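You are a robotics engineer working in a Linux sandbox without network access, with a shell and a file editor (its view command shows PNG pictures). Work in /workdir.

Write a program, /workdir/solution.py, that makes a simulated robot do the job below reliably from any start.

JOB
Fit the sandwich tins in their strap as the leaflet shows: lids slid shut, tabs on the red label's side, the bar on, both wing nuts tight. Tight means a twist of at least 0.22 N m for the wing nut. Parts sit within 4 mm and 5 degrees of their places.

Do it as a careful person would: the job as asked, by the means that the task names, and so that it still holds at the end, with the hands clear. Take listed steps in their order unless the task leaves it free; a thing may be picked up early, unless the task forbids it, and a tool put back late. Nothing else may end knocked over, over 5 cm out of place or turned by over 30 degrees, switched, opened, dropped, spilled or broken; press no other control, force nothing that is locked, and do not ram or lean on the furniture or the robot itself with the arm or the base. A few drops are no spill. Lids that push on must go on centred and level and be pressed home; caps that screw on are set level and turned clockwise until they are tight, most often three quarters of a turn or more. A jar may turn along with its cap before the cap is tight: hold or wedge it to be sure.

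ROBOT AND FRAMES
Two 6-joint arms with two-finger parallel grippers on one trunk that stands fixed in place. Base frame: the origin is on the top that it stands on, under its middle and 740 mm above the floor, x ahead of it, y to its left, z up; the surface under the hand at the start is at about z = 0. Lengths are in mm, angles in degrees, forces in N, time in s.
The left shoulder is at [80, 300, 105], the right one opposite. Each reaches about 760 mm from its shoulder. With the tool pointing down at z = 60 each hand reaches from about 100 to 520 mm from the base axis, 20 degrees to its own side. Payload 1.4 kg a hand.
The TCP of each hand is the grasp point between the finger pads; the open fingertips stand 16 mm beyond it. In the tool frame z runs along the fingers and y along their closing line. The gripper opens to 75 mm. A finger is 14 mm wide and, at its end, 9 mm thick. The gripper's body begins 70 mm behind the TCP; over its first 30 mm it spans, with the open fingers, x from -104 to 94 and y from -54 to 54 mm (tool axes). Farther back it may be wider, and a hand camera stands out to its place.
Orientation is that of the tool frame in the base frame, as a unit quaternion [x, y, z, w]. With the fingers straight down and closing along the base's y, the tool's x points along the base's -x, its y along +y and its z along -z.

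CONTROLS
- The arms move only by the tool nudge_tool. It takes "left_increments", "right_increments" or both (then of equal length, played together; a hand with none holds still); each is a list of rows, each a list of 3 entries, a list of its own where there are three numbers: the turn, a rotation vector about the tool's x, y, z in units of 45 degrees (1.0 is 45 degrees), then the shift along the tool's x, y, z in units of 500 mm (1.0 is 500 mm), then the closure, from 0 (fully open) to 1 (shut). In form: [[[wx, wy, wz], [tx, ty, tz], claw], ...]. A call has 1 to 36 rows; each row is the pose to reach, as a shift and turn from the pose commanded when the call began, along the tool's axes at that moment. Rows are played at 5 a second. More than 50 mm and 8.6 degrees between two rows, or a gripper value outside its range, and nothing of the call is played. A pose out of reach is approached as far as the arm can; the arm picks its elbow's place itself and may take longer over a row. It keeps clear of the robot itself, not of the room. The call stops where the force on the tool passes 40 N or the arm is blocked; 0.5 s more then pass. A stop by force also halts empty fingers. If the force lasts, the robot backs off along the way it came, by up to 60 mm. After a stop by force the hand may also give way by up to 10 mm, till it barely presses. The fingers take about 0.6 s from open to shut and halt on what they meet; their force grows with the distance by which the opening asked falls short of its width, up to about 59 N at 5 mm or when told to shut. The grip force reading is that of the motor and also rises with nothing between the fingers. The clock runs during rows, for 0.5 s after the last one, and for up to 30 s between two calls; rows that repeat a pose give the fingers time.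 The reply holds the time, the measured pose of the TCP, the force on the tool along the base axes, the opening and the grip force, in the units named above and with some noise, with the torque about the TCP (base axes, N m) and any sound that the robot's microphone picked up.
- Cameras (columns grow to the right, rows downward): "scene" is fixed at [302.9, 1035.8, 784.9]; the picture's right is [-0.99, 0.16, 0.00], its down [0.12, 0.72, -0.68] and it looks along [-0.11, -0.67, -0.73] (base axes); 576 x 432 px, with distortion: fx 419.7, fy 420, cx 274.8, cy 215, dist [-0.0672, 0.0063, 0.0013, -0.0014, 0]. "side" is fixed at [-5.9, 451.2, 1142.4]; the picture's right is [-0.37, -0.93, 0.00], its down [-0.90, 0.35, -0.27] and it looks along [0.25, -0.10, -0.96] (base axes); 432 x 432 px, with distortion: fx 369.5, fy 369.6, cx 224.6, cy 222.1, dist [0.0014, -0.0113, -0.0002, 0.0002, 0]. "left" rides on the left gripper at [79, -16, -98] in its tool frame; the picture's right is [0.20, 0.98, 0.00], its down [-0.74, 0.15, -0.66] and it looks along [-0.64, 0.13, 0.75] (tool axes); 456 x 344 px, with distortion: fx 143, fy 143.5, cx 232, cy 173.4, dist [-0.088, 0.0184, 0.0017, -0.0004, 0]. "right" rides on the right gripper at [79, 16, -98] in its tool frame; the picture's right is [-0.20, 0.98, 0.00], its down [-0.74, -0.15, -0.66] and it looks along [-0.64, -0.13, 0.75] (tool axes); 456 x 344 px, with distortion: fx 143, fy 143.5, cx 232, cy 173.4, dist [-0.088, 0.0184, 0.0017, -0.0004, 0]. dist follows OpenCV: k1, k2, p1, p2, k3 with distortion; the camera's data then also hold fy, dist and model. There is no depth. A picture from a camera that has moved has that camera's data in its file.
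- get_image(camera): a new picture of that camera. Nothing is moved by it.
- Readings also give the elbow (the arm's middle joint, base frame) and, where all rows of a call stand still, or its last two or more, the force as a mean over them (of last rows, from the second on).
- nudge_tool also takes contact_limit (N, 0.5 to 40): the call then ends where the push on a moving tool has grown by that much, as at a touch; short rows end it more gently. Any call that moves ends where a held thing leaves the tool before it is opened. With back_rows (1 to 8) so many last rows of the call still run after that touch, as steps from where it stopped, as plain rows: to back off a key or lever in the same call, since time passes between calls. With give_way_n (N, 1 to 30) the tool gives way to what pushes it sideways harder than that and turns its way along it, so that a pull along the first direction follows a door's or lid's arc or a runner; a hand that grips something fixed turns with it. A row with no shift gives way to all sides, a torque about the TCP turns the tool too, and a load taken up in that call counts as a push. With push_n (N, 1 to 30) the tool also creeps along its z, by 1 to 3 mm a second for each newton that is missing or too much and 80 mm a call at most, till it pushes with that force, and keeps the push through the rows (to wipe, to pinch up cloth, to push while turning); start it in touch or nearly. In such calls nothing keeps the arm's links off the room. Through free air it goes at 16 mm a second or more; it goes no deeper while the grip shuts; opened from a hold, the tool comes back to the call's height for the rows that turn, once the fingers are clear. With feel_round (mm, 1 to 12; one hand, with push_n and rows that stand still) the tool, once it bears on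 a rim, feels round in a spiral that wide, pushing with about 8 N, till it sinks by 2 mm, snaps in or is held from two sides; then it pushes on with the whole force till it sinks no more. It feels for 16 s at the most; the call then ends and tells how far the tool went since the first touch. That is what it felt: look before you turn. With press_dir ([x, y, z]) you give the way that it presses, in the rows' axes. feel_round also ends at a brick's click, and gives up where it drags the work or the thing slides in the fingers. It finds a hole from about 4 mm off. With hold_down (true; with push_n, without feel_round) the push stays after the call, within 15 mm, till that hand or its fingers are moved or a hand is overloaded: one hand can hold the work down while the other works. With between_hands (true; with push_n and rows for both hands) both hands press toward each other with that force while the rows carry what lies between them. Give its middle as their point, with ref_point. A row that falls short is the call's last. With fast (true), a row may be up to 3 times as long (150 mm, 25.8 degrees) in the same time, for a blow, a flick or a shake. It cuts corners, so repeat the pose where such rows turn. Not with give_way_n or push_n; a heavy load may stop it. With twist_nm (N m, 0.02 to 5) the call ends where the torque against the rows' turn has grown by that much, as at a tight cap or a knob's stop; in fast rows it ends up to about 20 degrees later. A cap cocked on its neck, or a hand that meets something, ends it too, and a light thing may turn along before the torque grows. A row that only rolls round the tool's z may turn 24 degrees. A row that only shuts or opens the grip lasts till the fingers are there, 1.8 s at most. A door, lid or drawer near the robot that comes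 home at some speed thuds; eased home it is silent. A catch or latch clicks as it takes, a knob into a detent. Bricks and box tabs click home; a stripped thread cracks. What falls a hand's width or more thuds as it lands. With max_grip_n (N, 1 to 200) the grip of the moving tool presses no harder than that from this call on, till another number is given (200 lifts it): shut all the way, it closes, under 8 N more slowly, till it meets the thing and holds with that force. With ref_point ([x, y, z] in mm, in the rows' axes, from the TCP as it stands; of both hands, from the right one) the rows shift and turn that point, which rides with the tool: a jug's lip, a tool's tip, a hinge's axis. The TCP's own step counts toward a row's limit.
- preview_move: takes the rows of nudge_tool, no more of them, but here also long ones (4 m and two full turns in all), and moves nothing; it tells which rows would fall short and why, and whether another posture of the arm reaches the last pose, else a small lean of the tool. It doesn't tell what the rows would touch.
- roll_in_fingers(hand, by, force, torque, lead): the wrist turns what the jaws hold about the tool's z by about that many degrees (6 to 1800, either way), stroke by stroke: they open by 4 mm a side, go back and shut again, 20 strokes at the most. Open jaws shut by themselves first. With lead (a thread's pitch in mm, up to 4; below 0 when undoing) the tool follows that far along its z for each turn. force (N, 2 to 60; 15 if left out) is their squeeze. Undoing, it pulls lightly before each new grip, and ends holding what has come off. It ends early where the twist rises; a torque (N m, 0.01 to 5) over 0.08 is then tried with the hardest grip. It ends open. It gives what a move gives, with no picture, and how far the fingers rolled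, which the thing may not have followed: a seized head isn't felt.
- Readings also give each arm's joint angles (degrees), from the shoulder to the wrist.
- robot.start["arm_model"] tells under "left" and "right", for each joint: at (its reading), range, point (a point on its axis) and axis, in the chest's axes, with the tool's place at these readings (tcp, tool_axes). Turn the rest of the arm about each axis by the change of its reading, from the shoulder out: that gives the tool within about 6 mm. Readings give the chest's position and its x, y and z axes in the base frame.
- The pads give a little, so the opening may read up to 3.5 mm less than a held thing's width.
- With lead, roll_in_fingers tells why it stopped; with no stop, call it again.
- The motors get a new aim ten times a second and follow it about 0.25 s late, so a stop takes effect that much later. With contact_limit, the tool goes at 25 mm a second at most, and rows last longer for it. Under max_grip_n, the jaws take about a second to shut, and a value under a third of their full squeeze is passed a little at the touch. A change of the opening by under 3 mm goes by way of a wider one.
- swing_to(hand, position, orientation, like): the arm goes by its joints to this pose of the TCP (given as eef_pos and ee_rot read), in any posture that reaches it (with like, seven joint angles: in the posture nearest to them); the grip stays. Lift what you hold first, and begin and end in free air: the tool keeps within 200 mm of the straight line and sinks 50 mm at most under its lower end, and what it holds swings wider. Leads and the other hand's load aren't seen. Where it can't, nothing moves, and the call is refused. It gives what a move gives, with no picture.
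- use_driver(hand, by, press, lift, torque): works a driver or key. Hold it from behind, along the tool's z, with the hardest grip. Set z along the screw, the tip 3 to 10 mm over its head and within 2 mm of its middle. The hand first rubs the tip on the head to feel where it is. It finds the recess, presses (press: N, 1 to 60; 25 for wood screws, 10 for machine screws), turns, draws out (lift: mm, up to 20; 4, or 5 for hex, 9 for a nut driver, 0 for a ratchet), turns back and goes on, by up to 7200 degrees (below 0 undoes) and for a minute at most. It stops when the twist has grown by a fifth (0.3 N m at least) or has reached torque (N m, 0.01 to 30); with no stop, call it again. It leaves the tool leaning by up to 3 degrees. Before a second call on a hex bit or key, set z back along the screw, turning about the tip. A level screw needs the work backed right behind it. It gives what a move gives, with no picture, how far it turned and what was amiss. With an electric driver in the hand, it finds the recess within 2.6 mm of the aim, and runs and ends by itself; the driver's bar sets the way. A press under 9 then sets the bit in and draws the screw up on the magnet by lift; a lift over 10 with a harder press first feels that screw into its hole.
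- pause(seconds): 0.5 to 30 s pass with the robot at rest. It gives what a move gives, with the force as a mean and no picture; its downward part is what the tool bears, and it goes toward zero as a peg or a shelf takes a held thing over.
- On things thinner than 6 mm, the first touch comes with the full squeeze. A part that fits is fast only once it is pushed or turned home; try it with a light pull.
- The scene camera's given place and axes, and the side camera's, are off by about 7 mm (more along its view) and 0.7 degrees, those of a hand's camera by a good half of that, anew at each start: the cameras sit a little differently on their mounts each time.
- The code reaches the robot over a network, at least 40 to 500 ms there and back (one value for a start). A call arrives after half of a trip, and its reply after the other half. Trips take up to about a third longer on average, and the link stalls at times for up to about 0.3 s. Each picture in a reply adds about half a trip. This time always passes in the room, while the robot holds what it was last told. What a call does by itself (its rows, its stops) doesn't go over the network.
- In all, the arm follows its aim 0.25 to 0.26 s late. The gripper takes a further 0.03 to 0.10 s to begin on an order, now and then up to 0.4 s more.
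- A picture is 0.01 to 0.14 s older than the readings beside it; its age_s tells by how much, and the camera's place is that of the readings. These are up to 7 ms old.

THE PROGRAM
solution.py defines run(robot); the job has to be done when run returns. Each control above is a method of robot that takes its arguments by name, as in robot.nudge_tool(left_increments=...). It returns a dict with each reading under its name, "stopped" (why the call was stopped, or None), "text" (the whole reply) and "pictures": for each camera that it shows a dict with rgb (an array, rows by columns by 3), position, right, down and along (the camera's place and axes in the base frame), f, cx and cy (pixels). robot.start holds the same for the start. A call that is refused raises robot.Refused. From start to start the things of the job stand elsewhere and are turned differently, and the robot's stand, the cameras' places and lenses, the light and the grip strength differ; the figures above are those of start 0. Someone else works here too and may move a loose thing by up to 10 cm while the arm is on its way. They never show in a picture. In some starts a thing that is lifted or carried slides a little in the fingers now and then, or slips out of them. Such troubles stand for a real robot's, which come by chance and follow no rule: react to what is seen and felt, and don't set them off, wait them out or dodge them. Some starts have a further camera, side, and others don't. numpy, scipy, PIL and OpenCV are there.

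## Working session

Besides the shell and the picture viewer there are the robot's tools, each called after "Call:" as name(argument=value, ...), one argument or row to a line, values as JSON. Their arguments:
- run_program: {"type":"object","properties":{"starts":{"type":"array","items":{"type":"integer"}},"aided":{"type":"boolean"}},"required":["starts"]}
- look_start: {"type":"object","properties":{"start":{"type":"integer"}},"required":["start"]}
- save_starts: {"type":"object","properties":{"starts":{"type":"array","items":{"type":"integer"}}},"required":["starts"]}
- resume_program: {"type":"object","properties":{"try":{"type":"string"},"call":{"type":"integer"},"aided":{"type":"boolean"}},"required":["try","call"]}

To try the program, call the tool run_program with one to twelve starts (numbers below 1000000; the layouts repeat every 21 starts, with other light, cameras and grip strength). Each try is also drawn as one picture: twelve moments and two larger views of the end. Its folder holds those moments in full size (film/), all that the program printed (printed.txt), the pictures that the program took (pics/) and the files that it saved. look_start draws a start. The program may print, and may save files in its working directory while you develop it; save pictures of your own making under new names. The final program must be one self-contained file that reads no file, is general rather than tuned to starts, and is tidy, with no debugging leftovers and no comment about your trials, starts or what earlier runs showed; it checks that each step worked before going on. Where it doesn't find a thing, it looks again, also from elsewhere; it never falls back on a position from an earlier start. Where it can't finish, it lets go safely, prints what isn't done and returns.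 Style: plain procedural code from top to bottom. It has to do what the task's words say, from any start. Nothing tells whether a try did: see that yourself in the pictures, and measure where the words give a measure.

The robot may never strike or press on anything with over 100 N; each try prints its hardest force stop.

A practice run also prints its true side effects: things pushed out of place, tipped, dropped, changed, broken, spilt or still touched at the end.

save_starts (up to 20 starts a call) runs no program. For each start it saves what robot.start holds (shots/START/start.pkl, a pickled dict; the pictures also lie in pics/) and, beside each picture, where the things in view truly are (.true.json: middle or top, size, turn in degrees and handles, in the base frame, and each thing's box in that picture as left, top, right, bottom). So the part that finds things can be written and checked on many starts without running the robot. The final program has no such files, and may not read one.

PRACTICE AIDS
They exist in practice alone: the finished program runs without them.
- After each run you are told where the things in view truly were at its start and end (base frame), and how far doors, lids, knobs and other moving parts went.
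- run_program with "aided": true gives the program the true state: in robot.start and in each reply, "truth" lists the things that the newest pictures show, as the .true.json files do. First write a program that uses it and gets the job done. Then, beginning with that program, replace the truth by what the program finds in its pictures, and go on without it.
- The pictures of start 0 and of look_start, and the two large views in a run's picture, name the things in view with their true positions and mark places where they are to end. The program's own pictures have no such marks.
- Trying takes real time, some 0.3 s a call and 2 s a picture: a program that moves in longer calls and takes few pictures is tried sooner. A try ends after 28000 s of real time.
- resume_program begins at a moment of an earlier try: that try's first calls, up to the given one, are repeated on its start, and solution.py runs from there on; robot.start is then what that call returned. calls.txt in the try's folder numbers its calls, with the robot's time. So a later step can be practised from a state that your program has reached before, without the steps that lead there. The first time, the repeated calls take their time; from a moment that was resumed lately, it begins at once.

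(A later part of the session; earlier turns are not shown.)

Call:
run_program(
  starts=[0,3,6,9,10,11,12,13,14,15,19,20],
  aided=true,
)

```text
start 0: the program ran to its end; ended at 86 s after 68 calls; force stops 0; side effects: none; picture: runs/010_start0/film.png
truly, at the start (base frame, mm): tin strap middle [315.0, 256.0, 39.0], turned -84.0 degrees; sandwich tin middle [217.0, 550.0, 24.0], turned -91.0 degrees; sliding lid middle [263.0, 6.0, 13.0], turned -95.0 degrees; sandwich tin middle [259.0, 664.0, 24.0], turned -88.0 degrees; sliding lid middle [259.0, -138.0, 13.0], turned -100.0 degrees; sandwich tin middle [374.0, 536.0, 24.0], turned -79.0 degrees; sliding lid middle [412.0, 3.0, 13.0], turned -88.0 degrees; sandwich tin middle [428.0, 678.0, 24.0], turned -72.0 degrees; sliding lid middle [457.0, -115.0, 13.0], turned -83.0 degrees; locking bar middle [433.0, 278.0, 18.0], turned -90.0 degrees; wing nut middle [171.0, 406.0, 11.0], turned -79.0 degrees; wing nut middle [191.0, 194.0, 11.0], turned -88.0 degrees; bar rest middle [433.0, 278.0, 7.0], turned -90.0 degrees; tin strap leaflet middle [586.0, 267.0, 133.0], turned -87.0 degrees
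truly, at the end (base frame, mm): tin strap middle [315.0, 256.0, 39.0], turned -84.0 degrees; sandwich tin middle [217.0, 550.0, 24.0], turned -91.0 degrees; sliding lid middle [263.0, 6.0, 13.0], turned -95.0 degrees; sandwich tin middle [259.0, 664.0, 24.0], turned -88.0 degrees; sliding lid middle [259.0, -138.0, 13.0], turned -100.0 degrees; sandwich tin middle [374.0, 536.0, 24.0], turned -79.0 degrees; sliding lid middle [412.0, 3.0, 13.0], turned -88.0 degrees; sandwich tin middle [428.0, 678.0, 24.0], turned -72.0 degrees; sliding lid middle [457.0, -115.0, 13.0], turned -83.0 degrees; locking bar middle [433.0, 278.0, 18.0], turned -90.0 degrees; wing nut middle [171.0, 406.0, 11.0], turned -79.0 degrees; wing nut middle [191.0, 194.0, 11.0], turned -88.0 degrees; bar rest middle [433.0, 278.0, 7.0], turned -90.0 degrees; tin strap leaflet middle [586.0, 267.0, 133.0], turned -87.0 degrees
#2 [284.9, -360.3, 190.4]
#28 go [-0.52  2.83 -2.85 -0.16 -0.11 -0.18]
#29   fix [-0.53 -0.55 -0.33  0.06 -0.26 -0.08]
#30   fix [-0.53 -0.65 -0.03 -0.04 -0.13 -0.07]
#31   fix [ 0.51  0.32  1.19 -0.01  0.09 -0.19]
#32   down [ 1.16 -0.24 -0.17  0.01  0.21 -0.19] [1.6, 0.5, 0.4]
#33   down [-0.34 -0.2  -0.65 -0.05 -0.24  0.04] [0.5, 0.2, 0.5]
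#34   down [ 0.08 -0.42  0.12 -0.03 -0.13  0.04] [1.3, -0.7, 0.5]
#35   down [-1.48  0.6   0.35  0.03  0.21  0.28] [0.4, -0.2, -0.3]
#36 go [-0.54  1.62  0.39  0.04 -0.2   0.32]
#37   fix [0.46 0.1  0.58 0.02 0.14 0.08]
#38   fix [ 0.59  0.08  0.16  0.12  0.02 -0.15]
#39   fix [-0.24 -0.72 -0.38  0.22 -0.1  -0.27]
#40   down [ 0.92 -0.7  -1.39  0.11  0.24 -0.27] [0.8, 0.4, 0.3]
#41   down [ 0.35 -0.32  0.01 -0.21  0.25  0.1 ] [0.6, 0.1, 0.5]
#42   down [-0.14 -0.1   0.08 -0.1   0.02 -0.02] [1.1, 1.3, 1.8]
#43   down [-0.68  0.35  0.97  0.01 -0.21 -0.02] [1.6, 0.3, -0.3]
#44 go [ 0.79  0.24 -2.19  0.02 -0.22 -0.1 ]
#45   fix [-0.13 -0.44 -0.38  0.03 -0.09  0.02]
#46   fix [-0.3   0.25  0.06  0.03 -0.09  0.02]
#47   fix [-0.28  0.25  0.16  0.03 -0.09  0.02]
#48   down [-0.25 -0.66  0.47 -0.1   0.59  0.15] [-0.5, 0.2, 0.7]
#49   down [0.26 0.68 0.97 0.02 0.13 0.02] [1.8, 0.0, 1.4]
#50   down [ 0.35 -0.61  0.45  0.03 -0.09  0.02] [0.7, -0.3, 1.8]
#51   down [-1.02  0.81 -1.33  0.02 -0.22 -0.1 ] [-0.1, -0.1, 1.2]
#52 go [ 0.07  0.45  4.47 -0.06 -0.32  0.65]
#53   fix [ 0.73  0.93 -1.06 -0.06  0.13 -0.27]
#54   fix [ 0.23 -0.75 -1.42 -0.17  0.14 -0.16]
#55   fix [-0.91 -0.17 -0.19  0.17  0.01 -0.16]
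#56   down [ 0.37 -0.64 -0.22  0.06  0.02  0.19] [0.6, 0.7, 0.8]
#57   down [-0.12 -0.32 -0.41  0.06  0.02  0.07] [1.0, -1.3, -0.5]
#58   down [-0.42 -0.3  -0.5   0.06  0.02  0.07] [0.8, -0.3, 0.2]
#59   down [-0.37  0.21  0.19  0.06  0.02 -0.05] [-0.2, -0.7, 0.2]
#60 go [ 1.26  1.03 -0.44 -0.14 -0.02 -0.39]
#61   fix [ 0.59 -0.03 -0.12 -0.22  0.1  -0.03]
#62   fix [ 0.08 -0.83  0.   -0.21  0.1   0.2 ]
#63   fix [-0.63 -0.33 -0.11  0.1  -0.06 -0.04]
#64   down [-0.15 -0.04 -0.25  0.13  0.17 -0.04] [-0.6, -0.4, 1.4]
#65   down [ 0.33  0.24  0.62  0.09 -0.17 -0.05] [0.1, -0.8, 1.2]
#66   down [-1.39  0.19 -0.73 -0.04 -0.27 -0.04] [-0.1, 0.4, 0.1]
#67   down [ 1.26 -0.75  1.1   0.11 -0.06  0.07] [-0.2, 0.6, -0.1]

start 3: the program ran to its end; ended at 74 s after 68 calls; force stops 0; side effects: none; picture: runs/010_start3/film.png
truly, at the start (base frame, mm): tin strap middle [317.0, 259.0, 39.0], turned -95.0 degrees; sandwich tin middle [280.0, 541.0, 24.0], turned -93.0 degrees; sliding lid middle [221.0, -7.0, 13.0], turned -96.0 degrees; sandwich tin middle [249.0, 632.0, 24.0], turned -108.0 degrees; sliding lid middle [218.0, -121.0, 13.0], turned -64.0 degrees; sandwich tin middle [484.0, 516.0, 24.0], turned -119.0 degrees; sliding lid middle [375.0, -7.0, 13.0], turned -95.0 degrees; sandwich tin middle [442.0, 647.0, 24.0], turned -112.0 degrees; sliding lid middle [352.0, -146.0, 13.0], turned -83.0 degrees; locking bar middle [430.0, 253.0, 18.0], turned -88.0 degrees; wing nut middle [212.0, 385.0, 11.0], turned -131.0 degrees; wing nut middle [90.0, 119.0, 11.0], turned -34.0 degrees; bar rest middle [430.0, 253.0, 7.0], turned -88.0 degrees; tin strap leaflet middle [576.0, 170.0, 133.0], turned -91.0 degrees
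truly, at the end (base frame, mm): tin strap middle [317.0, 259.0, 39.0], turned -95.0 degrees; sandwich tin middle [280.0, 541.0, 24.0], turned -93.0 degrees; sliding lid middle [221.0, -7.0, 13.0], turned -96.0 degrees; sandwich tin middle [249.0, 632.0, 24.0], turned -108.0 degrees; sliding lid middle [218.0, -121.0, 13.0], turned -64.0 degrees; sandwich tin middle [484.0, 516.0, 24.0], turned -119.0 degrees; sliding lid middle [375.0, -7.0, 13.0], turned -95.0 degrees; sandwich tin middle [442.0, 647.0, 24.0], turned -112.0 degrees; sliding lid middle [352.0, -146.0, 13.0], turned -83.0 degrees; locking bar middle [430.0, 253.0, 18.0], turned -88.0 degrees; wing nut middle [212.0, 385.0, 11.0], turned -131.0 degrees; wing nut middle [90.0, 119.0, 11.0], turned -34.0 degrees; bar rest middle [430.0, 253.0, 7.0], turned -88.0 degrees; tin strap leaflet middle [576.0, 170.0, 133.0], turned -91.0 degrees
#2 [283.9, -360.4, 189.8]
#28 go [ 0.54  1.16 -0.67 -0.19 -0.09  0.5 ]
#29   fix [ 0.27 -0.15  0.42  0.13 -0.11  0.11]
#30   fix [ 0.19 -0.25  0.45  0.13 -0.11  0.11]
#31   fix [-0.87 -0.45 -0.22  0.11 -0.24 -0.11]
#32   down [-0.05  0.2  -1.33 -0.2   0.42 -0.46] [1.2, -1.1, 0.7]
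#33   down [ 0.17  0.43  1.07 -0.06  0.21 -0.35] [1.0, -0.2, 0.8]
#34   down [ 1.   -0.18 -0.46 -0.01  0.    0.01] [0.9, -0.3, 0.2]
#35   down [-0.23 -0.36 -0.06 -0.11 -0.24  0.03] [0.4, -0.2, 0.3]
#36 go [-2.77 -2.35  0.76  0.62 -0.34 -0.1 ]
#37   fix [-0.11 -0.07  0.4  -0.14 -0.04  0.25]
#38   fix [ 0.15  0.94 -0.24 -0.19  0.18  0.14]
#39   fix [ 1.1   0.62  0.03 -0.22  0.29  0.14]
#40   down [ 0.18  0.62 -0.43  0.03  0.23 -0.09] [0.1, 0.1, 0.0]
#41   down [ 0.16 -0.27 -0.51  0.13 -0.21  0.14] [0.9, 0.0, 0.3]
#42   down [ 0.23  0.54 -0.23  0.1  -0.11 -0.22] [-0.6, -1.4, 1.2]
#43   down [ 0.06 -0.21  0.19 -0.04 -0.02 -0.09] [0.7, 0.8, 1.0]
#44 go [-1.22  0.86  0.99 -0.14 -0.11 -0.38]
#45   fix [-0.3  -0.08  0.03  0.03 -0.08  0.13]
#46   fix [ 0.11 -0.78  0.05  0.09  0.02  0.23]
#47   fix [ 0.81  0.12  0.05  0.19 -0.03  0.12]
#48   down [ 0.   -0.35 -0.92 -0.16  0.28  0.25] [0.6, 0.2, 0.2]
#49   down [-0.3   0.24 -0.45 -0.07  0.23  0.14] [0.0, 0.6, 0.3]
#50   down [ 1.35  0.78  0.95 -0.09  0.25 -0.37] [1.4, -1.1, 0.5]
#51   down [-0.42 -0.57  0.21  0.08 -0.22 -0.04] [1.7, -0.7, 0.1]
#52 go [-1.64  0.05 -0.04 -0.05 -0.38  0.19]
#53   fix [-0.22  0.19  0.24  0.13 -0.08 -0.07]
#54   fix [ 0.02 -0.41  0.29  0.1   0.17  0.18]
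#55   fix [ 0.29 -0.11  0.15  0.19  0.14 -0.07]
#56   down [ 1.28 -0.26 -0.41 -0.27  0.15  0.07] [1.2, -1.3, 1.3]
#57   down [ 0.71 -0.32 -0.83 -0.19  0.01  0.07] [0.2, 1.0, 1.2]
#58   down [-0.62  0.75  0.1   0.25  0.   -0.3 ] [-0.6, 0.9, -0.4]
#59   down [ 0.09 -0.46  0.18 -0.09 -0.02 -0.05] [0.0, -0.1, -0.1]
#60 go [ 0.78  0.74  0.1  -0.12 -0.01  0.49]
#61   fix [-0.34  0.21 -0.21  0.13 -0.03 -0.36]
#62   fix [-1.11 -0.87  0.33  0.02  0.08 -0.24]
#63   fix [ 0.65 -0.31  0.29  0.02  0.08 -0.24]
#64   down [-0.33  0.45  0.07 -0.06 -0.02  0.02] [0.3, -0.1, 0.7]
#65   down [-0.43  0.37 -0.42 -0.06 -0.02  0.02] [2.1, -0.9, 0.9]
#66   down [ 0.25 -0.1  -0.69 -0.05 -0.01  0.13] [0.8, -0.8, 0.8]
#67   down [0.23 0.03 0.63 0.06 0.   0.12] [0.5, -0.5, 0.0]

start 6: the program ran to its end; ended at 85 s after 68 calls; force stops 0; side effects: none; picture: runs/010_start6/film.png
truly, at the start (base frame, mm): tin strap middle [315.0, 288.0, 39.0], turned -84.0 degrees; sandwich tin middle [285.0, 545.0, 24.0], turned -92.0 degrees; sliding lid middle [189.0, -1.0, 13.0], turned -100.0 degrees; sandwich tin middle [249.0, 657.0, 24.0], turned -70.0 degrees; sliding lid middle [212.0, -123.0, 13.0], turned -82.0 degrees; sandwich tin middle [419.0, 553.0, 24.0], turned -89.0 degrees; sliding lid middle [374.0, -3.0, 13.0], turned -92.0 degrees; sandwich tin middle [384.0, 677.0, 24.0], turned -97.0 degrees; sliding lid middle [443.0, -99.0, 13.0], turned -66.0 degrees; locking bar middle [438.0, 249.0, 18.0], turned -92.0 degrees; wing nut middle [118.0, 455.0, 11.0], turned -129.0 degrees; wing nut middle [115.0, 157.0, 11.0], turned -50.0 degrees; bar rest middle [438.0, 249.0, 7.0], turned -92.0 degrees; tin strap leaflet middle [588.0, 339.0, 133.0], turned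 -92.0 degrees
truly, at the end (base frame, mm): tin strap middle [315.0, 288.0, 39.0], turned -84.0 degrees; sandwich tin middle [285.0, 545.0, 24.0], turned -92.0 degrees; sliding lid middle [189.0, -1.0, 13.0], turned -100.0 degrees; sandwich tin middle [249.0, 657.0, 24.0], turned -70.0 degrees; sliding lid middle [212.0, -123.0, 13.0], turned -82.0 degrees; sandwich tin middle [419.0, 553.0, 24.0], turned -89.0 degrees; sliding lid middle [374.0, -3.0, 13.0], turned -92.0 degrees; sandwich tin middle [384.0, 677.0, 24.0], turned -97.0 degrees; sliding lid middle [443.0, -99.0, 13.0], turned -66.0 degrees; locking bar middle [438.0, 249.0, 18.0], turned -92.0 degrees; wing nut middle [118.0, 455.0, 11.0], turned -129.0 degrees; wing nut middle [115.0, 157.0, 11.0], turned -50.0 degrees; bar rest middle [438.0, 249.0, 7.0], turned -92.0 degrees; tin strap leaflet middle [588.0, 339.0, 133.0], turned -92.0 degrees
#2 [282.1, -360.2, 188.6]
#28 go [-0.76 -1.4   1.98 -0.02  0.14  0.37]
#29   fix [-0.69  0.92  0.44 -0.31 -0.24 -0.25]
#30   fix [-1.29  0.51 -0.35 -0.11 -0.07 -0.14]
#31   fix [-0.45 -0.03 -0.8  -0.07  0.04 -0.14]
#32   down [ 2.35 -1.68  0.14  0.48  0.18 -0.26] [1.8, -1.0, 1.6]
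#33   down [ 0.22 -0.15 -1.53  0.27 -0.35 -0.15] [-0.1, 0.0, 0.8]
#34   down [-1.37 -0.24  1.04  0.11 -0.16  0.21] [-0.3, 1.2, -0.5]
#35   down [-0.5   0.3  -0.08 -0.02  0.14  0.12] [1.7, -0.7, 1.4]
#36 go [-3.26 -0.77 -0.16 -0.35 -0.2  -0.09]
#37   fix [ 0.97  0.39 -0.4  -0.06  0.18  0.12]
#38   fix [ 1.64 -0.39  1.02 -0.11  0.07  0.02]
#39   fix [ 0.05  0.88 -0.41 -0.19 -0.14  0.01]
#40   down [ 0.93 -0.41 -0.04  0.15  0.09  0.01] [0.9, 0.1, 1.3]
#41   down [ 0.95  0.4  -0.7   0.15  0.09 -0.1 ] [0.4, 0.5, 1.2]
#42   down [0.31 0.35 0.25 0.15 0.09 0.01] [0.6, 0.2, -0.2]
#43   down [-0.4   0.07  0.18  0.05  0.14  0.12] [0.6, -1.0, 1.1]
#44 go [ 0.92 -2.66 -0.08  0.24 -0.09  0.31]
#45   fix [ 0.73  0.05  0.69 -0.01  0.   -0.18]
#46   fix [-0.92  0.94 -0.85 -0.09 -0.21 -0.18]
#47   fix [-0.62  0.86 -0.29 -0.09 -0.21 -0.18]
#48   down [-0.41  0.01  1.16  0.03 -0.01  0.28] [0.5, -0.3, 0.9]
#49   down [-0.11 -0.37 -0.42  0.09  0.21  0.07] [-0.1, -0.2, 0.8]
#50   down [-0.25  0.81 -0.24  0.07  0.22 -0.19] [0.5, -1.4, 0.9]
#51   down [ 0.18  0.27  0.98  0.01 -0.01  0.07] [1.3, 1.4, 0.3]
#52 go [-0.84  0.81  1.31 -0.39 -0.37  0.3 ]
#53   fix [-0.02  0.01  0.04 -0.08 -0.27 -0.08]
#54   fix [-0.44 -0.32 -0.88  0.15 -0.28 -0.1 ]
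#55   fix [-0.06 -1.08  0.09  0.08  0.19  0.24]
#56   down [ 1.51  0.38 -1.53 -0.08  0.53 -0.21] [-0.1, 0.9, 0.5]
#57   down [-0.29  0.45  0.59  0.14 -0.05 -0.22] [0.6, 0.4, 1.0]
#58   down [ 0.44 -0.63 -0.54  0.16  0.18 -0.11] [-0.4, -0.3, 0.8]
#59   down [-0.14 -0.26  0.49 -0.06  0.07  0.03] [1.2, 0.2, 0.7]
#60 go [-0.8   0.53 -0.16  0.12 -0.51  0.46]
#61   fix [-0.94 -0.32 -0.45 -0.07 -0.2   0.24]
#62   fix [ 0.1   0.53  0.74 -0.04  0.16  0.13]
#63   fix [ 0.36 -0.01  0.54 -0.04  0.16 -0.12]
#64   down [ 0.89 -0.43 -0.76 -0.07  0.27 -0.12] [-1.3, 0.3, -0.4]
#65   down [-0.62  0.18  0.24  0.12 -0.04 -0.35] [1.3, -1.3, 0.7]
#66   down [-0.9  -0.41 -0.65  0.01 -0.06 -0.34] [0.1, -0.4, 0.5]
#67   down [ 1.4   0.15  0.63 -0.06  0.27  0.13] [1.1, -0.5, 0.2]

start 9: the program ran to its end; ended at 81 s after 68 calls; force stops 0; side effects: none; picture: runs/010_start9/film.png
truly, at the start (base frame, mm): tin strap middle [332.0, 288.0, 39.0], turned -92.0 degrees; sandwich tin middle [243.0, 543.0, 24.0], turned -94.0 degrees; sliding lid middle [186.0, 12.0, 13.0], turned -92.0 degrees; sandwich tin middle [272.0, 678.0, 24.0], turned -86.0 degrees; sliding lid middle [206.0, -123.0, 13.0], turned -91.0 degrees; sandwich tin middle [391.0, 545.0, 24.0], turned -75.0 degrees; sliding lid middle [327.0, 25.0, 13.0], turned -89.0 degrees; sandwich tin middle [471.0, 631.0, 24.0], turned -88.0 degrees; sliding lid middle [371.0, -137.0, 13.0], turned -83.0 degrees; locking bar middle [444.0, 267.0, 18.0], turned -90.0 degrees; wing nut middle [202.0, 334.0, 11.0], turned -90.0 degrees; wing nut middle [203.0, 109.0, 11.0], turned -76.0 degrees; bar rest middle [444.0, 267.0, 7.0], turned -90.0 degrees; tin strap leaflet middle [585.0, 262.0, 133.0], turned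 -91.0 degrees
truly, at the end (base frame, mm): tin strap middle [332.0, 288.0, 39.0], turned -92.0 degrees; sandwich tin middle [243.0, 543.0, 24.0], turned -94.0 degrees; sliding lid middle [186.0, 12.0, 13.0], turned -92.0 degrees; sandwich tin middle [272.0, 678.0, 24.0], turned -86.0 degrees; sliding lid middle [206.0, -123.0, 13.0], turned -91.0 degrees; sandwich tin middle [391.0, 545.0, 24.0], turned -75.0 degrees; sliding lid middle [327.0, 25.0, 13.0], turned -89.0 degrees; sandwich tin middle [471.0, 631.0, 24.0], turned -88.0 degrees; sliding lid middle [371.0, -137.0, 13.0], turned -83.0 degrees; locking bar middle [444.0, 267.0, 18.0], turned -90.0 degrees; wing nut middle [202.0, 334.0, 11.0], turned -90.0 degrees; wing nut middle [203.0, 109.0, 11.0], turned -76.0 degrees; bar rest middle [444.0, 267.0, 7.0], turned -90.0 degrees; tin strap leaflet middle [585.0, 262.0, 133.0], turned -91.0 degrees
#2 [282.0, -360.3, 189.2]
#28 go [ 1.53  1.89 -1.55 -0.35  0.33  0.63]
#29   fix [-0.32  0.24 -0.21 -0.36  0.08 -0.14]
#30   fix [ 0.1   0.24  1.17 -0.    0.03 -0.3 ]
#31   fix [-0.52 -0.46  0.38  0.05 -0.12 -0.15]
#32   down [ 0.16  0.71 -2.12  0.31 -0.12  0.1 ] [-1.2, -0.4, 0.4]
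#33   down [ 0.11 -0.9   1.15  0.31  0.14  0.21] [0.9, 0.1, -0.4]
#34   down [-0.12 -0.64  0.16  0.06 -0.12 -0.05] [1.3, -0.2, 0.5]
#35   down [ 0.08  0.05 -0.33 -0.05 -0.07 -0.15] [1.0, -0.3, 1.1]
#36 go [-0.81  0.34 -0.63 -0.48  0.22  0.31]
#37   fix [ 0.54  0.26  0.92 -0.19  0.07 -0.18]
#38   fix [-0.23 -0.1  -0.02  0.14 -0.18 -0.1 ]
#39   fix [-0.28 -0.31 -0.11  0.25 -0.19 -0.22]
#40   down [-0.04 -0.62 -1.17  0.15 -0.07 -0.1 ] [0.7, 0.8, 0.8]
#41   down [ 0.07  0.37  0.09  0.15 -0.07 -0.1 ] [-1.3, -0.2, 1.1]
#42   down [ 0.43 -0.53 -0.46 -0.24  0.32  0.28] [0.0, -0.3, 0.8]
#43   down [-0.67  0.82  0.65 -0.18 -0.15  0.05] [0.3, -0.5, 1.3]
#44 go [-0.52 -0.65 -0.23  0.35 -0.5   0.01]
#45   fix [-0.12 -0.57  0.31  0.03 -0.02  0.03]
#46   fix [ 0.25 -0.71  0.15  0.04  0.21  0.02]
#47   fix [-0.41  0.76  0.23  0.02  0.21 -0.21]
#48   down [ 2.13  0.17  1.13 -0.19  0.34  0.04] [2.1, -0.4, -0.1]
#49   down [-0.39  0.21 -1.18 -0.1  -0.13 -0.07] [-0.7, 0.0, 0.4]
#50   down [-0.26  0.24  0.21 -0.1  -0.13 -0.07] [0.9, -0.7, 0.4]
#51   down [-0.23  0.92 -0.61 -0.07 -0.02  0.27] [0.1, 0.5, 0.9]
#52 go [-0.78 -2.24  1.78  0.29 -0.12 -0.3 ]
#53   fix [ 0.63  0.23 -0.54 -0.12  0.06  0.09]
#54   fix [ 0.47  0.29 -0.32 -0.12  0.06  0.09]
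#55   fix [-0.16  0.52 -0.03 -0.01  0.16 -0.17]
#56   down [-0.03  1.22 -0.06 -0.02 -0.07  0.19] [1.7, -0.6, 0.8]
#57   down [-0.49  0.65  0.41  0.06 -0.31  0.3 ] [-0.6, 0.0, -0.3]
#58   down [-0.55 -0.56 -0.98  0.08 -0.09  0.07] [0.5, 0.5, 1.6]
#59   down [ 0.86  0.3   0.24  0.11  0.14 -0.06] [0.1, 0.6, -0.5]
#60 go [-0.33 -2.24  0.59  0.19  0.31 -0.43]
#61   fix [-0.68  0.78  0.08 -0.04 -0.23  0.08]
#62   fix [-0.38  0.33  0.08 -0.04 -0.23  0.08]
#63   fix [ 0.24 -0.23  0.11 -0.04  0.13  0.21]
#64   down [ 0.    0.19 -1.45 -0.01  0.24  0.1 ] [0.5, 0.5, 0.8]
#65   down [ 1.54  0.43 -0.11  0.    0.   -0.17] [1.7, -0.8, 1.5]
#66   down [ 0.2   0.18  0.25  0.    0.   -0.17] [0.0, -0.6, 1.1]
#67   down [-0.78 -0.01 -0.06  0.05  0.1  -0.02] [-0.8, 0.9, 1.7]

start 10: the program ran to its end; ended at 88 s after 68 calls; force stops 0; side effects: none; picture: runs/010_start10/film.png
truly, at the start (base frame, mm): tin strap middle [299.0, 281.0, 39.0], turned -91.0 degrees; sandwich tin middle [217.0, 545.0, 24.0], turned -90.0 degrees; sliding lid middle [179.0, -2.0, 13.0], turned -90.0 degrees; sandwich tin middle [265.0, 656.0, 24.0], turned -100.0 degrees; sliding lid middle [180.0, -123.0, 13.0], turned -84.0 degrees; sandwich tin middle [348.0, 523.0, 24.0], turned -94.0 degrees; sliding lid middle [411.0, 0.0, 13.0], turned -84.0 degrees; sandwich tin middle [476.0, 631.0, 24.0], turned -92.0 degrees; sliding lid middle [385.0, -137.0, 13.0], turned -85.0 degrees; locking bar middle [420.0, 260.0, 18.0], turned -87.0 degrees; wing nut middle [158.0, 386.0, 11.0], turned -117.0 degrees; wing nut middle [173.0, 186.0, 11.0], turned -79.0 degrees; bar rest middle [420.0, 260.0, 7.0], turned -87.0 degrees; tin strap leaflet middle [583.0, 359.0, 133.0],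 turned -87.0 degrees
truly, at the end (base frame, mm): tin strap middle [299.0, 281.0, 39.0], turned -91.0 degrees; sandwich tin middle [217.0, 545.0, 24.0], turned -90.0 degrees; sliding lid middle [179.0, -2.0, 13.0], turned -90.0 degrees; sandwich tin middle [265.0, 656.0, 24.0], turned -100.0 degrees; sliding lid middle [180.0, -123.0, 13.0], turned -84.0 degrees; sandwich tin middle [348.0, 523.0, 24.0], turned -94.0 degrees; sliding lid middle [411.0, 0.0, 13.0], turned -84.0 degrees; sandwich tin middle [476.0, 631.0, 24.0], turned -92.0 degrees; sliding lid middle [385.0, -137.0, 13.0], turned -85.0 degrees; locking bar middle [420.0, 260.0, 18.0], turned -87.0 degrees; wing nut middle [158.0, 386.0, 11.0], turned -117.0 degrees; wing nut middle [173.0, 186.0, 11.0], turned -79.0 degrees; bar rest middle [420.0, 260.0, 7.0], turned -87.0 degrees; tin strap leaflet middle [583.0, 359.0, 133.0], turned -87.0 degrees
#2 [282.7, -359.7, 189.9]
#28 go [-0.07 -1.03 -0.33 -0.17 -0.03  0.55]
#29   fix [-0.91 -0.43  0.07 -0.14  0.06 -0.26]
#30   fix [ 0.37  0.21  0.28  0.   -0.16 -0.16]
#31   fix [ 0.36  0.31  0.28  0.   -0.16 -0.16]
#32   down [-0.35 -0.32 -1.17  0.21  0.33  0.04] [0.2, -0.1, 0.8]
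#33   down [ 0.31 -0.28  0.65  0.14 -0.13  0.18] [0.5, -0.9, 1.0]
#34   down [-0.02  0.46 -1.    0.11 -0.02 -0.05] [0.9, 0.6, -0.5]
#35   down [ 0.69 -0.01  0.66  0.    0.09  0.07] [0.3, 0.2, 0.9]
#36 go [-3.15 -0.94  0.28 -0.07 -0.29 -0.45]
#37   fix [ 0.32  0.7  -0.41 -0.2   0.08 -0.08]
#38   fix [ 0.36  0.79 -0.41 -0.23 -0.03 -0.2 ]
#39   fix [ 0.54 -1.12  0.43  0.24  0.33  0.36]
#40   down [ 1.66  0.05 -0.09  0.13 -0.11  0.13] [1.3, -0.5, 1.0]
#41   down [-0.5   0.49 -0.79  0.05  0.02  0.26] [2.0, 0.0, 1.1]
#42   down [-0.58  0.09  0.11  0.05  0.02  0.26] [1.3, 0.4, 0.9]
#43   down [ 0.9  -0.08  0.14  0.19  0.24  0.  ] [0.9, -0.2, -0.2]
#44 go [-0.52  0.76  1.15 -0.04 -0.54 -0.1 ]
#45   fix [-0.5  -0.95  0.11 -0.21 -0.22  0.13]
#46   fix [-0.54 -0.54  0.09 -0.01 -0.07 -0.11]
#47   fix [-0.31  0.18 -0.35 -0.17  0.13 -0.22]
#48   down [ 1.41  0.38 -0.75  0.23  0.55 -0.24] [0.9, -1.5, 0.9]
#49   down [ 0.29 -0.23 -0.06  0.35 -0.12 -0.12] [1.3, 0.1, 1.0]
#50   down [ 0.45 -0.71 -0.36 -0.22 -0.11  0.24] [-1.3, -0.4, 0.1]
#51   down [-0.63  0.61  0.36 -0.23 -0.11  0.01] [0.4, -0.7, 0.7]
#52 go [-0.09 -0.15  0.29  0.01  0.01 -0.38]
#53   fix [-0.51  0.84  0.3   0.14  0.02 -0.16]
#54   fix [ 0.07 -0.36  0.07  0.18  0.04  0.18]
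#55   fix [ 0.17 -0.46  0.06 -0.13 -0.07  0.56]
#56   down [-0.01  0.21 -0.27 -0.17  0.03  0.1 ] [0.4, 0.1, 1.6]
#57   down [-0.13  0.44  0.15  0.25  0.13 -0.29] [0.9, -1.2, 0.7]
#58   down [ 0.35 -0.7  -0.58 -0.3   0.02  0.  ] [1.2, -0.8, 0.8]
#59   down [-0.33 -0.1  -0.38 -0.08 -0.21 -0.13] [0.5, 0.3, 1.7]
#60 go [-0.33 -0.79  1.69  0.32 -0.44  0.11]
#61   fix [-0.14  0.41 -0.    0.4   0.12 -0.11]
#62   fix [-1.06  0.51 -0.05 -0.05  0.19  0.13]
#63   fix [ 0.51 -0.85  0.14 -0.28  0.11  0.38]
#64   down [-0.19  0.74 -1.   -0.18  0.1   0.02] [1.5, -0.4, 0.8]
#65   down [ 0.74  0.65  1.06 -0.07  0.08 -0.1 ] [1.3, -0.4, 0.4]
#66   down [ 0.33 -0.27 -0.74 -0.09 -0.03 -0.1 ] [0.9, -0.4, 0.4]
#67   down [-0.01  0.26 -0.61  0.24 -0.08 -0.34] [-1.6, -0.6, 0.1]

start 11: the program ran to its end; ended at 73 s after 68 calls; force stops 0; side effects: none; picture: runs/010_start11/film.png
truly, at the start (base frame, mm): tin strap middle [416.0, 211.0, 39.0], turned -134.0 degrees; sandwich tin middle [486.0, 482.0, 24.0], turned -137.0 degrees; sliding lid middle [149.0, 59.0, 13.0], turned -130.0 degrees; sandwich tin middle [567.0, 571.0, 24.0], turned -122.0 degrees; sliding lid middle [99.0, -60.0, 13.0], turned -140.0 degrees; sandwich tin middle [665.0, 318.0, 24.0], turned -143.0 degrees; sliding lid middle [262.0, -38.0, 13.0], turned -142.0 degrees; sandwich tin middle [781.0, 335.0, 24.0], turned -115.0 degrees; sliding lid middle [371.0, -146.0, 13.0], turned -112.0 degrees; locking bar middle [494.0, 104.0, 18.0], turned -127.0 degrees; wing nut middle [414.0, 360.0, 11.0], turned -140.0 degrees; wing nut middle [207.0, 316.0, 11.0], turned -106.0 degrees; bar rest middle [494.0, 104.0, 7.0], turned -127.0 degrees; tin strap leaflet middle [660.0, 17.0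, 133.0], turned -140.0 degrees
truly, at the end (base frame, mm): tin strap middle [416.0, 211.0, 39.0], turned -134.0 degrees; sandwich tin middle [486.0, 482.0, 24.0], turned -137.0 degrees; sliding lid middle [149.0, 59.0, 13.0], turned -130.0 degrees; sandwich tin middle [567.0, 571.0, 24.0], turned -122.0 degrees; sliding lid middle [99.0, -60.0, 13.0], turned -140.0 degrees; sandwich tin middle [665.0, 318.0, 24.0], turned -143.0 degrees; sliding lid middle [262.0, -38.0, 13.0], turned -142.0 degrees; sandwich tin middle [781.0, 335.0, 24.0], turned -115.0 degrees; sliding lid middle [371.0, -146.0, 13.0], turned -112.0 degrees; locking bar middle [494.0, 104.0, 18.0], turned -127.0 degrees; wing nut middle [414.0, 360.0, 11.0], turned -140.0 degrees; wing nut middle [207.0, 316.0, 11.0], turned -106.0 degrees; bar rest middle [494.0, 104.0, 7.0], turned -127.0 degrees; tin strap leaflet middle [660.0, 17.0, 133.0], turned -140.0 degrees
#2 [281.7, -358.7, 189.0]
#28 go [ 2.81 -1.62  1.67 -0.39 -0.1   0.17]
#29   fix [-0.43  1.82 -1.09 -0.08 -0.24 -0.45]
#30   fix [-0.81 -0.15 -0.5   0.17  0.03 -0.09]
#31   fix [-0.45  0.05 -0.6   0.17  0.03 -0.09]
#32   down [ 1.33 -0.12  1.29  0.21  0.39  0.17] [0.2, -0.6, 0.1]
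#33   down [-0.11 -0.47  0.8  -0.04  0.12  0.32] [0.4, 0.7, 0.5]
#34   down [ 0.15  0.72 -0.8  -0.03 -0.13  0.07] [-0.1, 1.0, -0.3]
#35   down [-1.24 -0.27 -0.59 -0.12 -0.34  0.02] [0.4, 0.4, 0.8]
#36 go [-1.33 -0.83 -1.45 -0.11  0.39  0.17]
#37   fix [ 0.69  0.04  0.73  0.08  0.39 -0.2 ]
#38   fix [ 0.86 -0.47 -0.37 -0.19 -0.17 -0.07]
#39   fix [ 1.11 -0.03  0.33 -0.2  -0.16 -0.18]
#40   down [ 1.15  1.21 -0.51 -0.09 -0.18 -0.19] [-0.6, -0.4, 0.5]
#41   down [-0.72 -0.69  0.17 -0.04 -0.19  0.26] [-0.2, 0.3, -0.2]
#42   down [-0.1   0.    0.49  0.23  0.36  0.13] [-0.2, -0.3, 0.2]
#43   down [-0.76  0.64  0.28  0.15 -0.2  -0.11] [2.5, -0.6, 0.9]
#44 go [-0.53 -0.34  0.43 -0.04 -0.34  0.34]
#45   fix [-1.17  0.08 -0.24 -0.06 -0.36  0.09]
#46   fix [ 0.25  0.07 -0.68 -0.03  0.23 -0.4 ]
#47   fix [ 1.52  0.38  0.39 -0.14  0.34 -0.03]
#48   down [ 0.04 -0.52 -0.97  0.15  0.17 -0.07] [-0.8, 0.0, -0.8]
#49   down [ 1.2  -0.71  0.9  -0.18  0.08 -0.04] [1.5, 0.3, -0.1]
#50   down [-1.36 -0.28 -0.87  0.18 -0.06 -0.28] [-0.7, 0.4, 0.7]
#51   down [ 1.18  0.33  1.28  0.07  0.03 -0.06] [1.3, 0.7, 0.9]
#52 go [-0.53 -0.69  2.08 -0.13 -0.24 -0.09]
#53   fix [ 0.62  1.1  -0.57  0.01  0.08  0.11]
#54   fix [ 0.28  0.87 -0.52  0.02  0.08  0.22]
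#55   fix [ 0.28  0.17 -0.75  0.03  0.08  0.37]
#56   down [ 2.02 -0.1  -1.14 -0.01  0.09 -0.14] [1.8, -1.2, 0.7]
#57   down [-0.32 -0.16 -0.06 -0.02 -0.28  0.  ] [0.6, -0.3, 0.3]
#58   down [ 0.25 -0.23  0.35 -0.04 -0.03  0.01] [-0.5, -0.5, 0.3]
#59   down [-0.74  0.47 -0.27 -0.06 -0.02 -0.25] [0.8, -0.7, -0.1]
#60 go [-2.31  0.34  0.41  0.06 -0.22  0.68]
#61   fix [-0.49 -0.56  0.49 -0.17  0.24 -0.13]
#62   fix [ 1.87  0.7   0.58 -0.07  0.01 -0.13]
#63   fix [ 0.48  0.52 -0.21 -0.08 -0.22 -0.13]
#64   down [ 0.3  -0.59 -1.07  0.05  0.12 -0.14] [-0.6, 0.0, 0.8]
#65   down [-0.87 -0.55 -0.58  0.06  0.23 -0.14] [0.5, -0.7, 0.1]
#66   down [-0.31 -1.07  0.99 -0.05  0.24 -0.02] [0.5, -0.3, 0.4]
#67   down [ 0.75  0.13  1.18  0.04  0.   -0.13] [1.3, -0.7, 0.3]

start 12: the program ran to its end; ended at 99 s after 68 calls; force stops 0; side effects: none; picture: runs/010_start12/film.png
truly, at the start (base frame, mm): tin strap middle [326.0, 253.0, 39.0], turned -91.0 degrees; sandwich tin middle [204.0, 546.0, 24.0], turned -96.0 degrees; sliding lid middle [215.0, -2.0, 13.0], turned -94.0 degrees; sandwich tin middle [163.0, 656.0, 24.0], turned -77.0 degrees; sliding lid middle [220.0, -103.0, 13.0], turned -80.0 degrees; sandwich tin middle [391.0, 551.0, 24.0], turned -93.0 degrees; sliding lid middle [379.0, 4.0, 13.0], turned -84.0 degrees; sandwich tin middle [490.0, 631.0, 24.0], turned -96.0 degrees; sliding lid middle [506.0, -99.0, 13.0], turned -87.0 degrees; locking bar middle [425.0, 266.0, 18.0], turned -88.0 degrees; wing nut middle [120.0, 416.0, 11.0], turned -97.0 degrees; wing nut middle [136.0, 97.0, 11.0], turned -104.0 degrees; bar rest middle [425.0, 266.0, 7.0], turned -88.0 degrees; tin strap leaflet middle [601.0, 286.0, 133.0],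 turned -98.0 degrees
truly, at the end (base frame, mm): tin strap middle [326.0, 253.0, 39.0], turned -91.0 degrees; sandwich tin middle [204.0, 546.0, 24.0], turned -96.0 degrees; sliding lid middle [215.0, -2.0, 13.0], turned -94.0 degrees; sandwich tin middle [163.0, 656.0, 24.0], turned -77.0 degrees; sliding lid middle [220.0, -103.0, 13.0], turned -80.0 degrees; sandwich tin middle [391.0, 551.0, 24.0], turned -93.0 degrees; sliding lid middle [379.0, 4.0, 13.0], turned -84.0 degrees; sandwich tin middle [490.0, 631.0, 24.0], turned -96.0 degrees; sliding lid middle [506.0, -99.0, 13.0], turned -87.0 degrees; locking bar middle [425.0, 266.0, 18.0], turned -88.0 degrees; wing nut middle [120.0, 416.0, 11.0], turned -97.0 degrees; wing nut middle [136.0, 97.0, 11.0], turned -104.0 degrees; bar rest middle [425.0, 266.0, 7.0], turned -88.0 degrees; tin strap leaflet middle [601.0, 286.0, 133.0], turned -98.0 degrees
#2 [283.9, -360.1, 190.0]
#28 go [ 0.42 -0.99 -1.21  0.12 -0.07  0.07]
#29   fix [ 0.23 -0.59 -0.21  0.   -0.08 -0.28]
#30   fix [-0.08  0.51  0.69  0.    0.15 -0.05]
#31   fix [-0.78 -0.41 -0.09  0.12 -0.07  0.18]
#32   down [ 0.11 -0.29 -0.61  0.12 -0.07 -0.05] [1.6, -0.3, 0.8]
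#33   down [ 0.21 -0.39 -1.01  0.12 -0.07  0.07] [0.3, -0.4, 0.3]
#34   down [-0.46 -0.2   0.9   0.12 -0.07 -0.05] [0.5, -0.8, -0.1]
#35   down [ 0.1   0.71 -0.11  0.    0.04 -0.28] [1.4, 0.0, 0.4]
#36 go [ 1.87 -2.22  0.38  0.21  0.55 -0.18]
#37   fix [-1.45  0.22 -0.14 -0.08 -0.33  0.33]
#38   fix [-1.5   0.71 -0.   -0.15 -0.08  0.23]
#39   fix [ 0.12  0.87  0.08 -0.21 -0.18 -0.13]
#40   down [ 1.41  0.58 -0.72  0.02  0.24 -0.03] [-0.5, -0.1, 1.4]
#41   down [-0.97  0.04 -0.66  0.09 -0.01  0.07] [0.1, 0.3, 0.7]
#42   down [ 0.4  -0.45  1.38  0.04  0.24  0.08] [1.6, -0.4, 0.9]
#43   down [-0.35 -0.01  0.13 -0.09 -0.2  -0.03] [1.8, -0.9, 0.4]
#44 go [-1.09 -0.06  1.27 -0.09 -0.42 -0.37]
#45   fix [ 0.8   0.24  0.25 -0.08  0.05 -0.01]
#46   fix [-0.78  0.11 -0.83 -0.08  0.05  0.1 ]
#47   fix [-0.51  0.18 -0.64 -0.08  0.05  0.1 ]
#48   down [ 2.26 -0.61 -1.07  0.09  0.25 -0.01] [1.7, -1.1, 0.5]
#49   down [-0.18 -0.47  0.06 -0.08  0.05  0.1 ] [-0.6, 0.0, -0.3]
#50   down [ 0.1  -0.17  0.16  0.17  0.11 -0.12] [0.9, -0.2, 0.6]
#51   down [ 0.21  0.23 -0.44  0.03  0.03 -0.23] [0.5, 1.2, 0.2]
#52 go [-1.55  0.51  0.13 -0.06 -0.38 -0.11]
#53   fix [-0.61 -0.11  0.52  0.11  0.04  0.25]
#54   fix [-0.34  0.32  0.42  0.11  0.04 -0.01]
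#55   fix [-0.2   0.04 -0.29  0.07 -0.06 -0.01]
#56   down [ 1.24 -1.35  0.18  0.05  0.19  0.25] [1.7, -1.2, 1.3]
#57   down [ 0.86 -0.43 -1.01 -0.1   0.13 -0.  ] [0.7, 0.6, 1.3]
#58   down [ 0.34  1.33 -0.48 -0.02 -0.27 -0.26] [0.4, -0.7, 1.0]
#59   down [ 0.94  0.05  0.6   0.07 -0.06 -0.01] [0.3, -1.1, 0.8]
#60 go [ 0.37 -0.71  1.67 -0.32 -0.09  0.6 ]
#61   fix [-0.87  0.25  0.76 -0.11 -0.18  0.12]
#62   fix [-1.03 -0.52 -0.97  0.07 -0.05 -0.15]
#63   fix [ 0.51  0.26  0.02  0.05  0.07 -0.16]
#64   down [ 1.22  0.09 -0.6  -0.11  0.27 -0.16] [1.2, -0.1, 1.3]
#65   down [-0.75 -0.39 -0.42  0.2  -0.14 -0.27] [0.7, -0.7, -0.1]
#66   down [ 1.01 -0.19 -0.02  0.04  0.19 -0.03] [0.6, 0.1, 0.7]
#67   down [-0.3   0.36  0.04  0.06  0.08 -0.02] [1.0, -1.6, 0.7]

start 13: the program ran to its end; ended at 79 s after 68 calls; force stops 0; side effects: none; picture: runs/010_start13/film.png
truly, at the start (base frame, mm): tin strap middle [401.0, 202.0, 39.0], turned -135.0 degrees; sandwich tin middle [581.0, 394.0, 24.0], turned -145.0 degrees; sliding lid middle [177.0, 45.0, 13.0], turned -136.0 degrees; sandwich tin middle [525.0, 545.0, 24.0], turned -146.0 degrees; sliding lid middle [125.0, -46.0, 13.0], turned -117.0 degrees; sandwich tin middle [726.0, 261.0, 24.0], turned -137.0 degrees; sliding lid middle [284.0, -82.0, 13.0], turned -134.0 degrees; sandwich tin middle [708.0, 465.0, 24.0], turned -154.0 degrees; sliding lid middle [235.0, -185.0, 13.0], turned -142.0 degrees; locking bar middle [481.0, 124.0, 18.0], turned -133.0 degrees; wing nut middle [484.0, 430.0, 11.0], turned 174.0 degrees; wing nut middle [241.0, 253.0, 11.0], turned -78.0 degrees; tin strap leaflet middle [620.0, -29.0, 133.0], turned -141.0 degrees
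truly, at the end (base frame, mm): tin strap middle [401.0, 202.0, 39.0], turned -135.0 degrees; sandwich tin middle [581.0, 394.0, 24.0], turned -145.0 degrees; sliding lid middle [177.0, 45.0, 13.0], turned -136.0 degrees; sandwich tin middle [525.0, 545.0, 24.0], turned -146.0 degrees; sliding lid middle [125.0, -46.0, 13.0], turned -117.0 degrees; sandwich tin middle [726.0, 261.0, 24.0], turned -137.0 degrees; sliding lid middle [284.0, -82.0, 13.0], turned -134.0 degrees; sandwich tin middle [708.0, 465.0, 24.0], turned -154.0 degrees; sliding lid middle [235.0, -185.0, 13.0], turned -142.0 degrees; locking bar middle [481.0, 124.0, 18.0], turned -133.0 degrees; wing nut middle [484.0, 430.0, 11.0], turned 174.0 degrees; wing nut middle [241.0, 253.0, 11.0], turned -78.0 degrees; bar rest middle [481.0, 124.0, 7.0], turned -133.0 degrees
#2 [283.6, -358.7, 187.6]
#28 go [-0.26  1.04 -1.33 -0.29  0.32  0.6 ]
#29   fix [ 0.63  0.5   0.53 -0.19 -0.23  0.21]
#30   fix [-1.27 -0.44 -0.18 -0.01 -0.32 -0.17]
#31   fix [-0.88 -0.56  0.06  0.05  0.16 -0.41]
#32   down [ 1.86  0.44 -1.28  0.15  0.37 -0.41] [0.6, -1.3, 1.4]
#33   down [ 0.06  0.4   0.6  -0.01 -0.06 -0.05] [0.4, -0.6, 0.9]
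#34   down [-0.47 -0.29 -0.18 -0.05  0.08  0.21] [1.2, -0.6, 1.7]
#35   down [ 0.67 -0.53 -0.16 -0.05  0.08  0.21] [1.9, -0.3, 0.7]
#36 go [-1.79  1.09  1.6   0.1  -0.34  0.18]
#37   fix [-0.3  -0.2   0.2   0.1  -0.34  0.18]
#38   fix [ 0.66  0.04 -1.2   0.03  0.12 -0.16]
#39   fix [ 0.36 -1.03 -0.4   0.04  0.24  0.07]
#40   down [ 0.37 -0.42  0.3   0.04  0.24 -0.04] [1.8, 0.1, 0.5]
#41   down [ 0.98 -0.43 -0.5   0.16  0.34 -0.16] [1.1, 0.7, 1.2]
#42   down [-0.99 -0.07  0.1  -0.11 -0.21 -0.16] [-0.1, 0.2, 0.9]
#43   down [-0.6   0.37 -0.9  -0.11 -0.21 -0.16] [0.7, 0.0, 0.8]
#44 go [ 2.05 -0.87  2.73  0.31  0.09 -0.11]
#45   fix [-0.95 -0.42  0.39 -0.17 -0.29  0.48]
#46   fix [ 0.17  1.61 -0.47 -0.11 -0.33 -0.2 ]
#47   fix [-0.67 -0.02 -0.82 -0.01  0.02 -0.09]
#48   down [ 1.72 -0.5  -1.04  0.07  0.38 -0.34] [-0.2, -0.2, 0.4]
#49   down [-0.23  0.15  0.15 -0.    0.01  0.07] [-0.3, 0.3, -0.2]
#50   down [ 0.11 -0.96 -0.29  0.14  0.2   0.32] [0.4, -0.3, 0.4]
#51   down [-1.    0.49 -0.74 -0.22 -0.11  0.07] [1.0, -1.3, 0.9]
#52 go [ 1.58  0.35  1.37 -0.61  0.06 -0.07]
#53   fix [-0.52  0.01 -0.11  0.32 -0.11 -0.08]
#54   fix [-0.43  0.36 -0.21  0.11 -0.02  0.18]
#55   fix [-0.5   0.29 -0.21  0.26  0.04  0.07]
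#56   down [ 0.75 -1.14 -0.04  0.31  0.15  0.18] [0.7, -0.4, -0.4]
#57   down [-0.53  0.16 -1.51 -0.13 -0.28  0.18] [0.1, -0.9, 0.2]
#58   down [ 0.54 -0.29  1.27  0.06 -0.12 -0.08] [1.9, -0.2, 0.4]
#59   down [-0.05 -0.38 -0.22 -0.09 -0.18 -0.08] [1.3, 0.2, 0.6]
#60 go [-1.75 -1.53  0.11 -0.48  0.25  0.18]
#61   fix [ 0.09 -0.31 -0.08 -0.16  0.13 -0.29]
#62   fix [ 0.12  0.32  1.11 -0.16 -0.1  -0.29]
#63   fix [-0.04  0.71  0.32  0.08  0.01  0.04]
#64   down [ 0.63  0.26 -1.04  0.09  0.13  0.15] [0.8, -0.4, 0.1]
#65   down [-0.25  0.61  0.24  0.08 -0.22  0.04] [0.4, -0.1, 0.9]
#66   down [ 0.12 -0.    0.11  0.08 -0.22  0.04] [-0.6, 0.5, -0.6]
#67   down [ 0.14  0.18 -0.8   0.08  0.01  0.04] [-0.4, 1.0, 0.3]

start 14: the program ran to its end; ended at 78 s after 68 calls; force stops 0; side effects: none; picture: runs/010_start14/film.png
truly, at the start (base frame, mm): tin strap middle [311.0, 257.0, 39.0], turned -94.0 degrees; sandwich tin middle [202.0, 524.0, 24.0], turned -89.0 degrees; sliding lid middle [229.0, 9.0, 13.0], turned -97.0 degrees; sandwich tin middle [206.0, 663.0, 24.0], turned -116.0 degrees; sliding lid middle [261.0, -144.0, 13.0], turned -95.0 degrees; sandwich tin middle [376.0, 526.0, 24.0], turned -92.0 degrees; sliding lid middle [368.0, 0.0, 13.0], turned -87.0 degrees; sandwich tin middle [432.0, 668.0, 24.0], turned -62.0 degrees; sliding lid middle [450.0, -132.0, 13.0], turned -64.0 degrees; locking bar middle [428.0, 283.0, 18.0], turned -87.0 degrees; wing nut middle [176.0, 392.0, 11.0], turned -83.0 degrees; wing nut middle [134.0, 205.0, 11.0], turned -44.0 degrees; bar rest middle [428.0, 283.0, 7.0], turned -87.0 degrees; tin strap leaflet middle [594.0, 311.0, 133.0], turned -86.0 degrees
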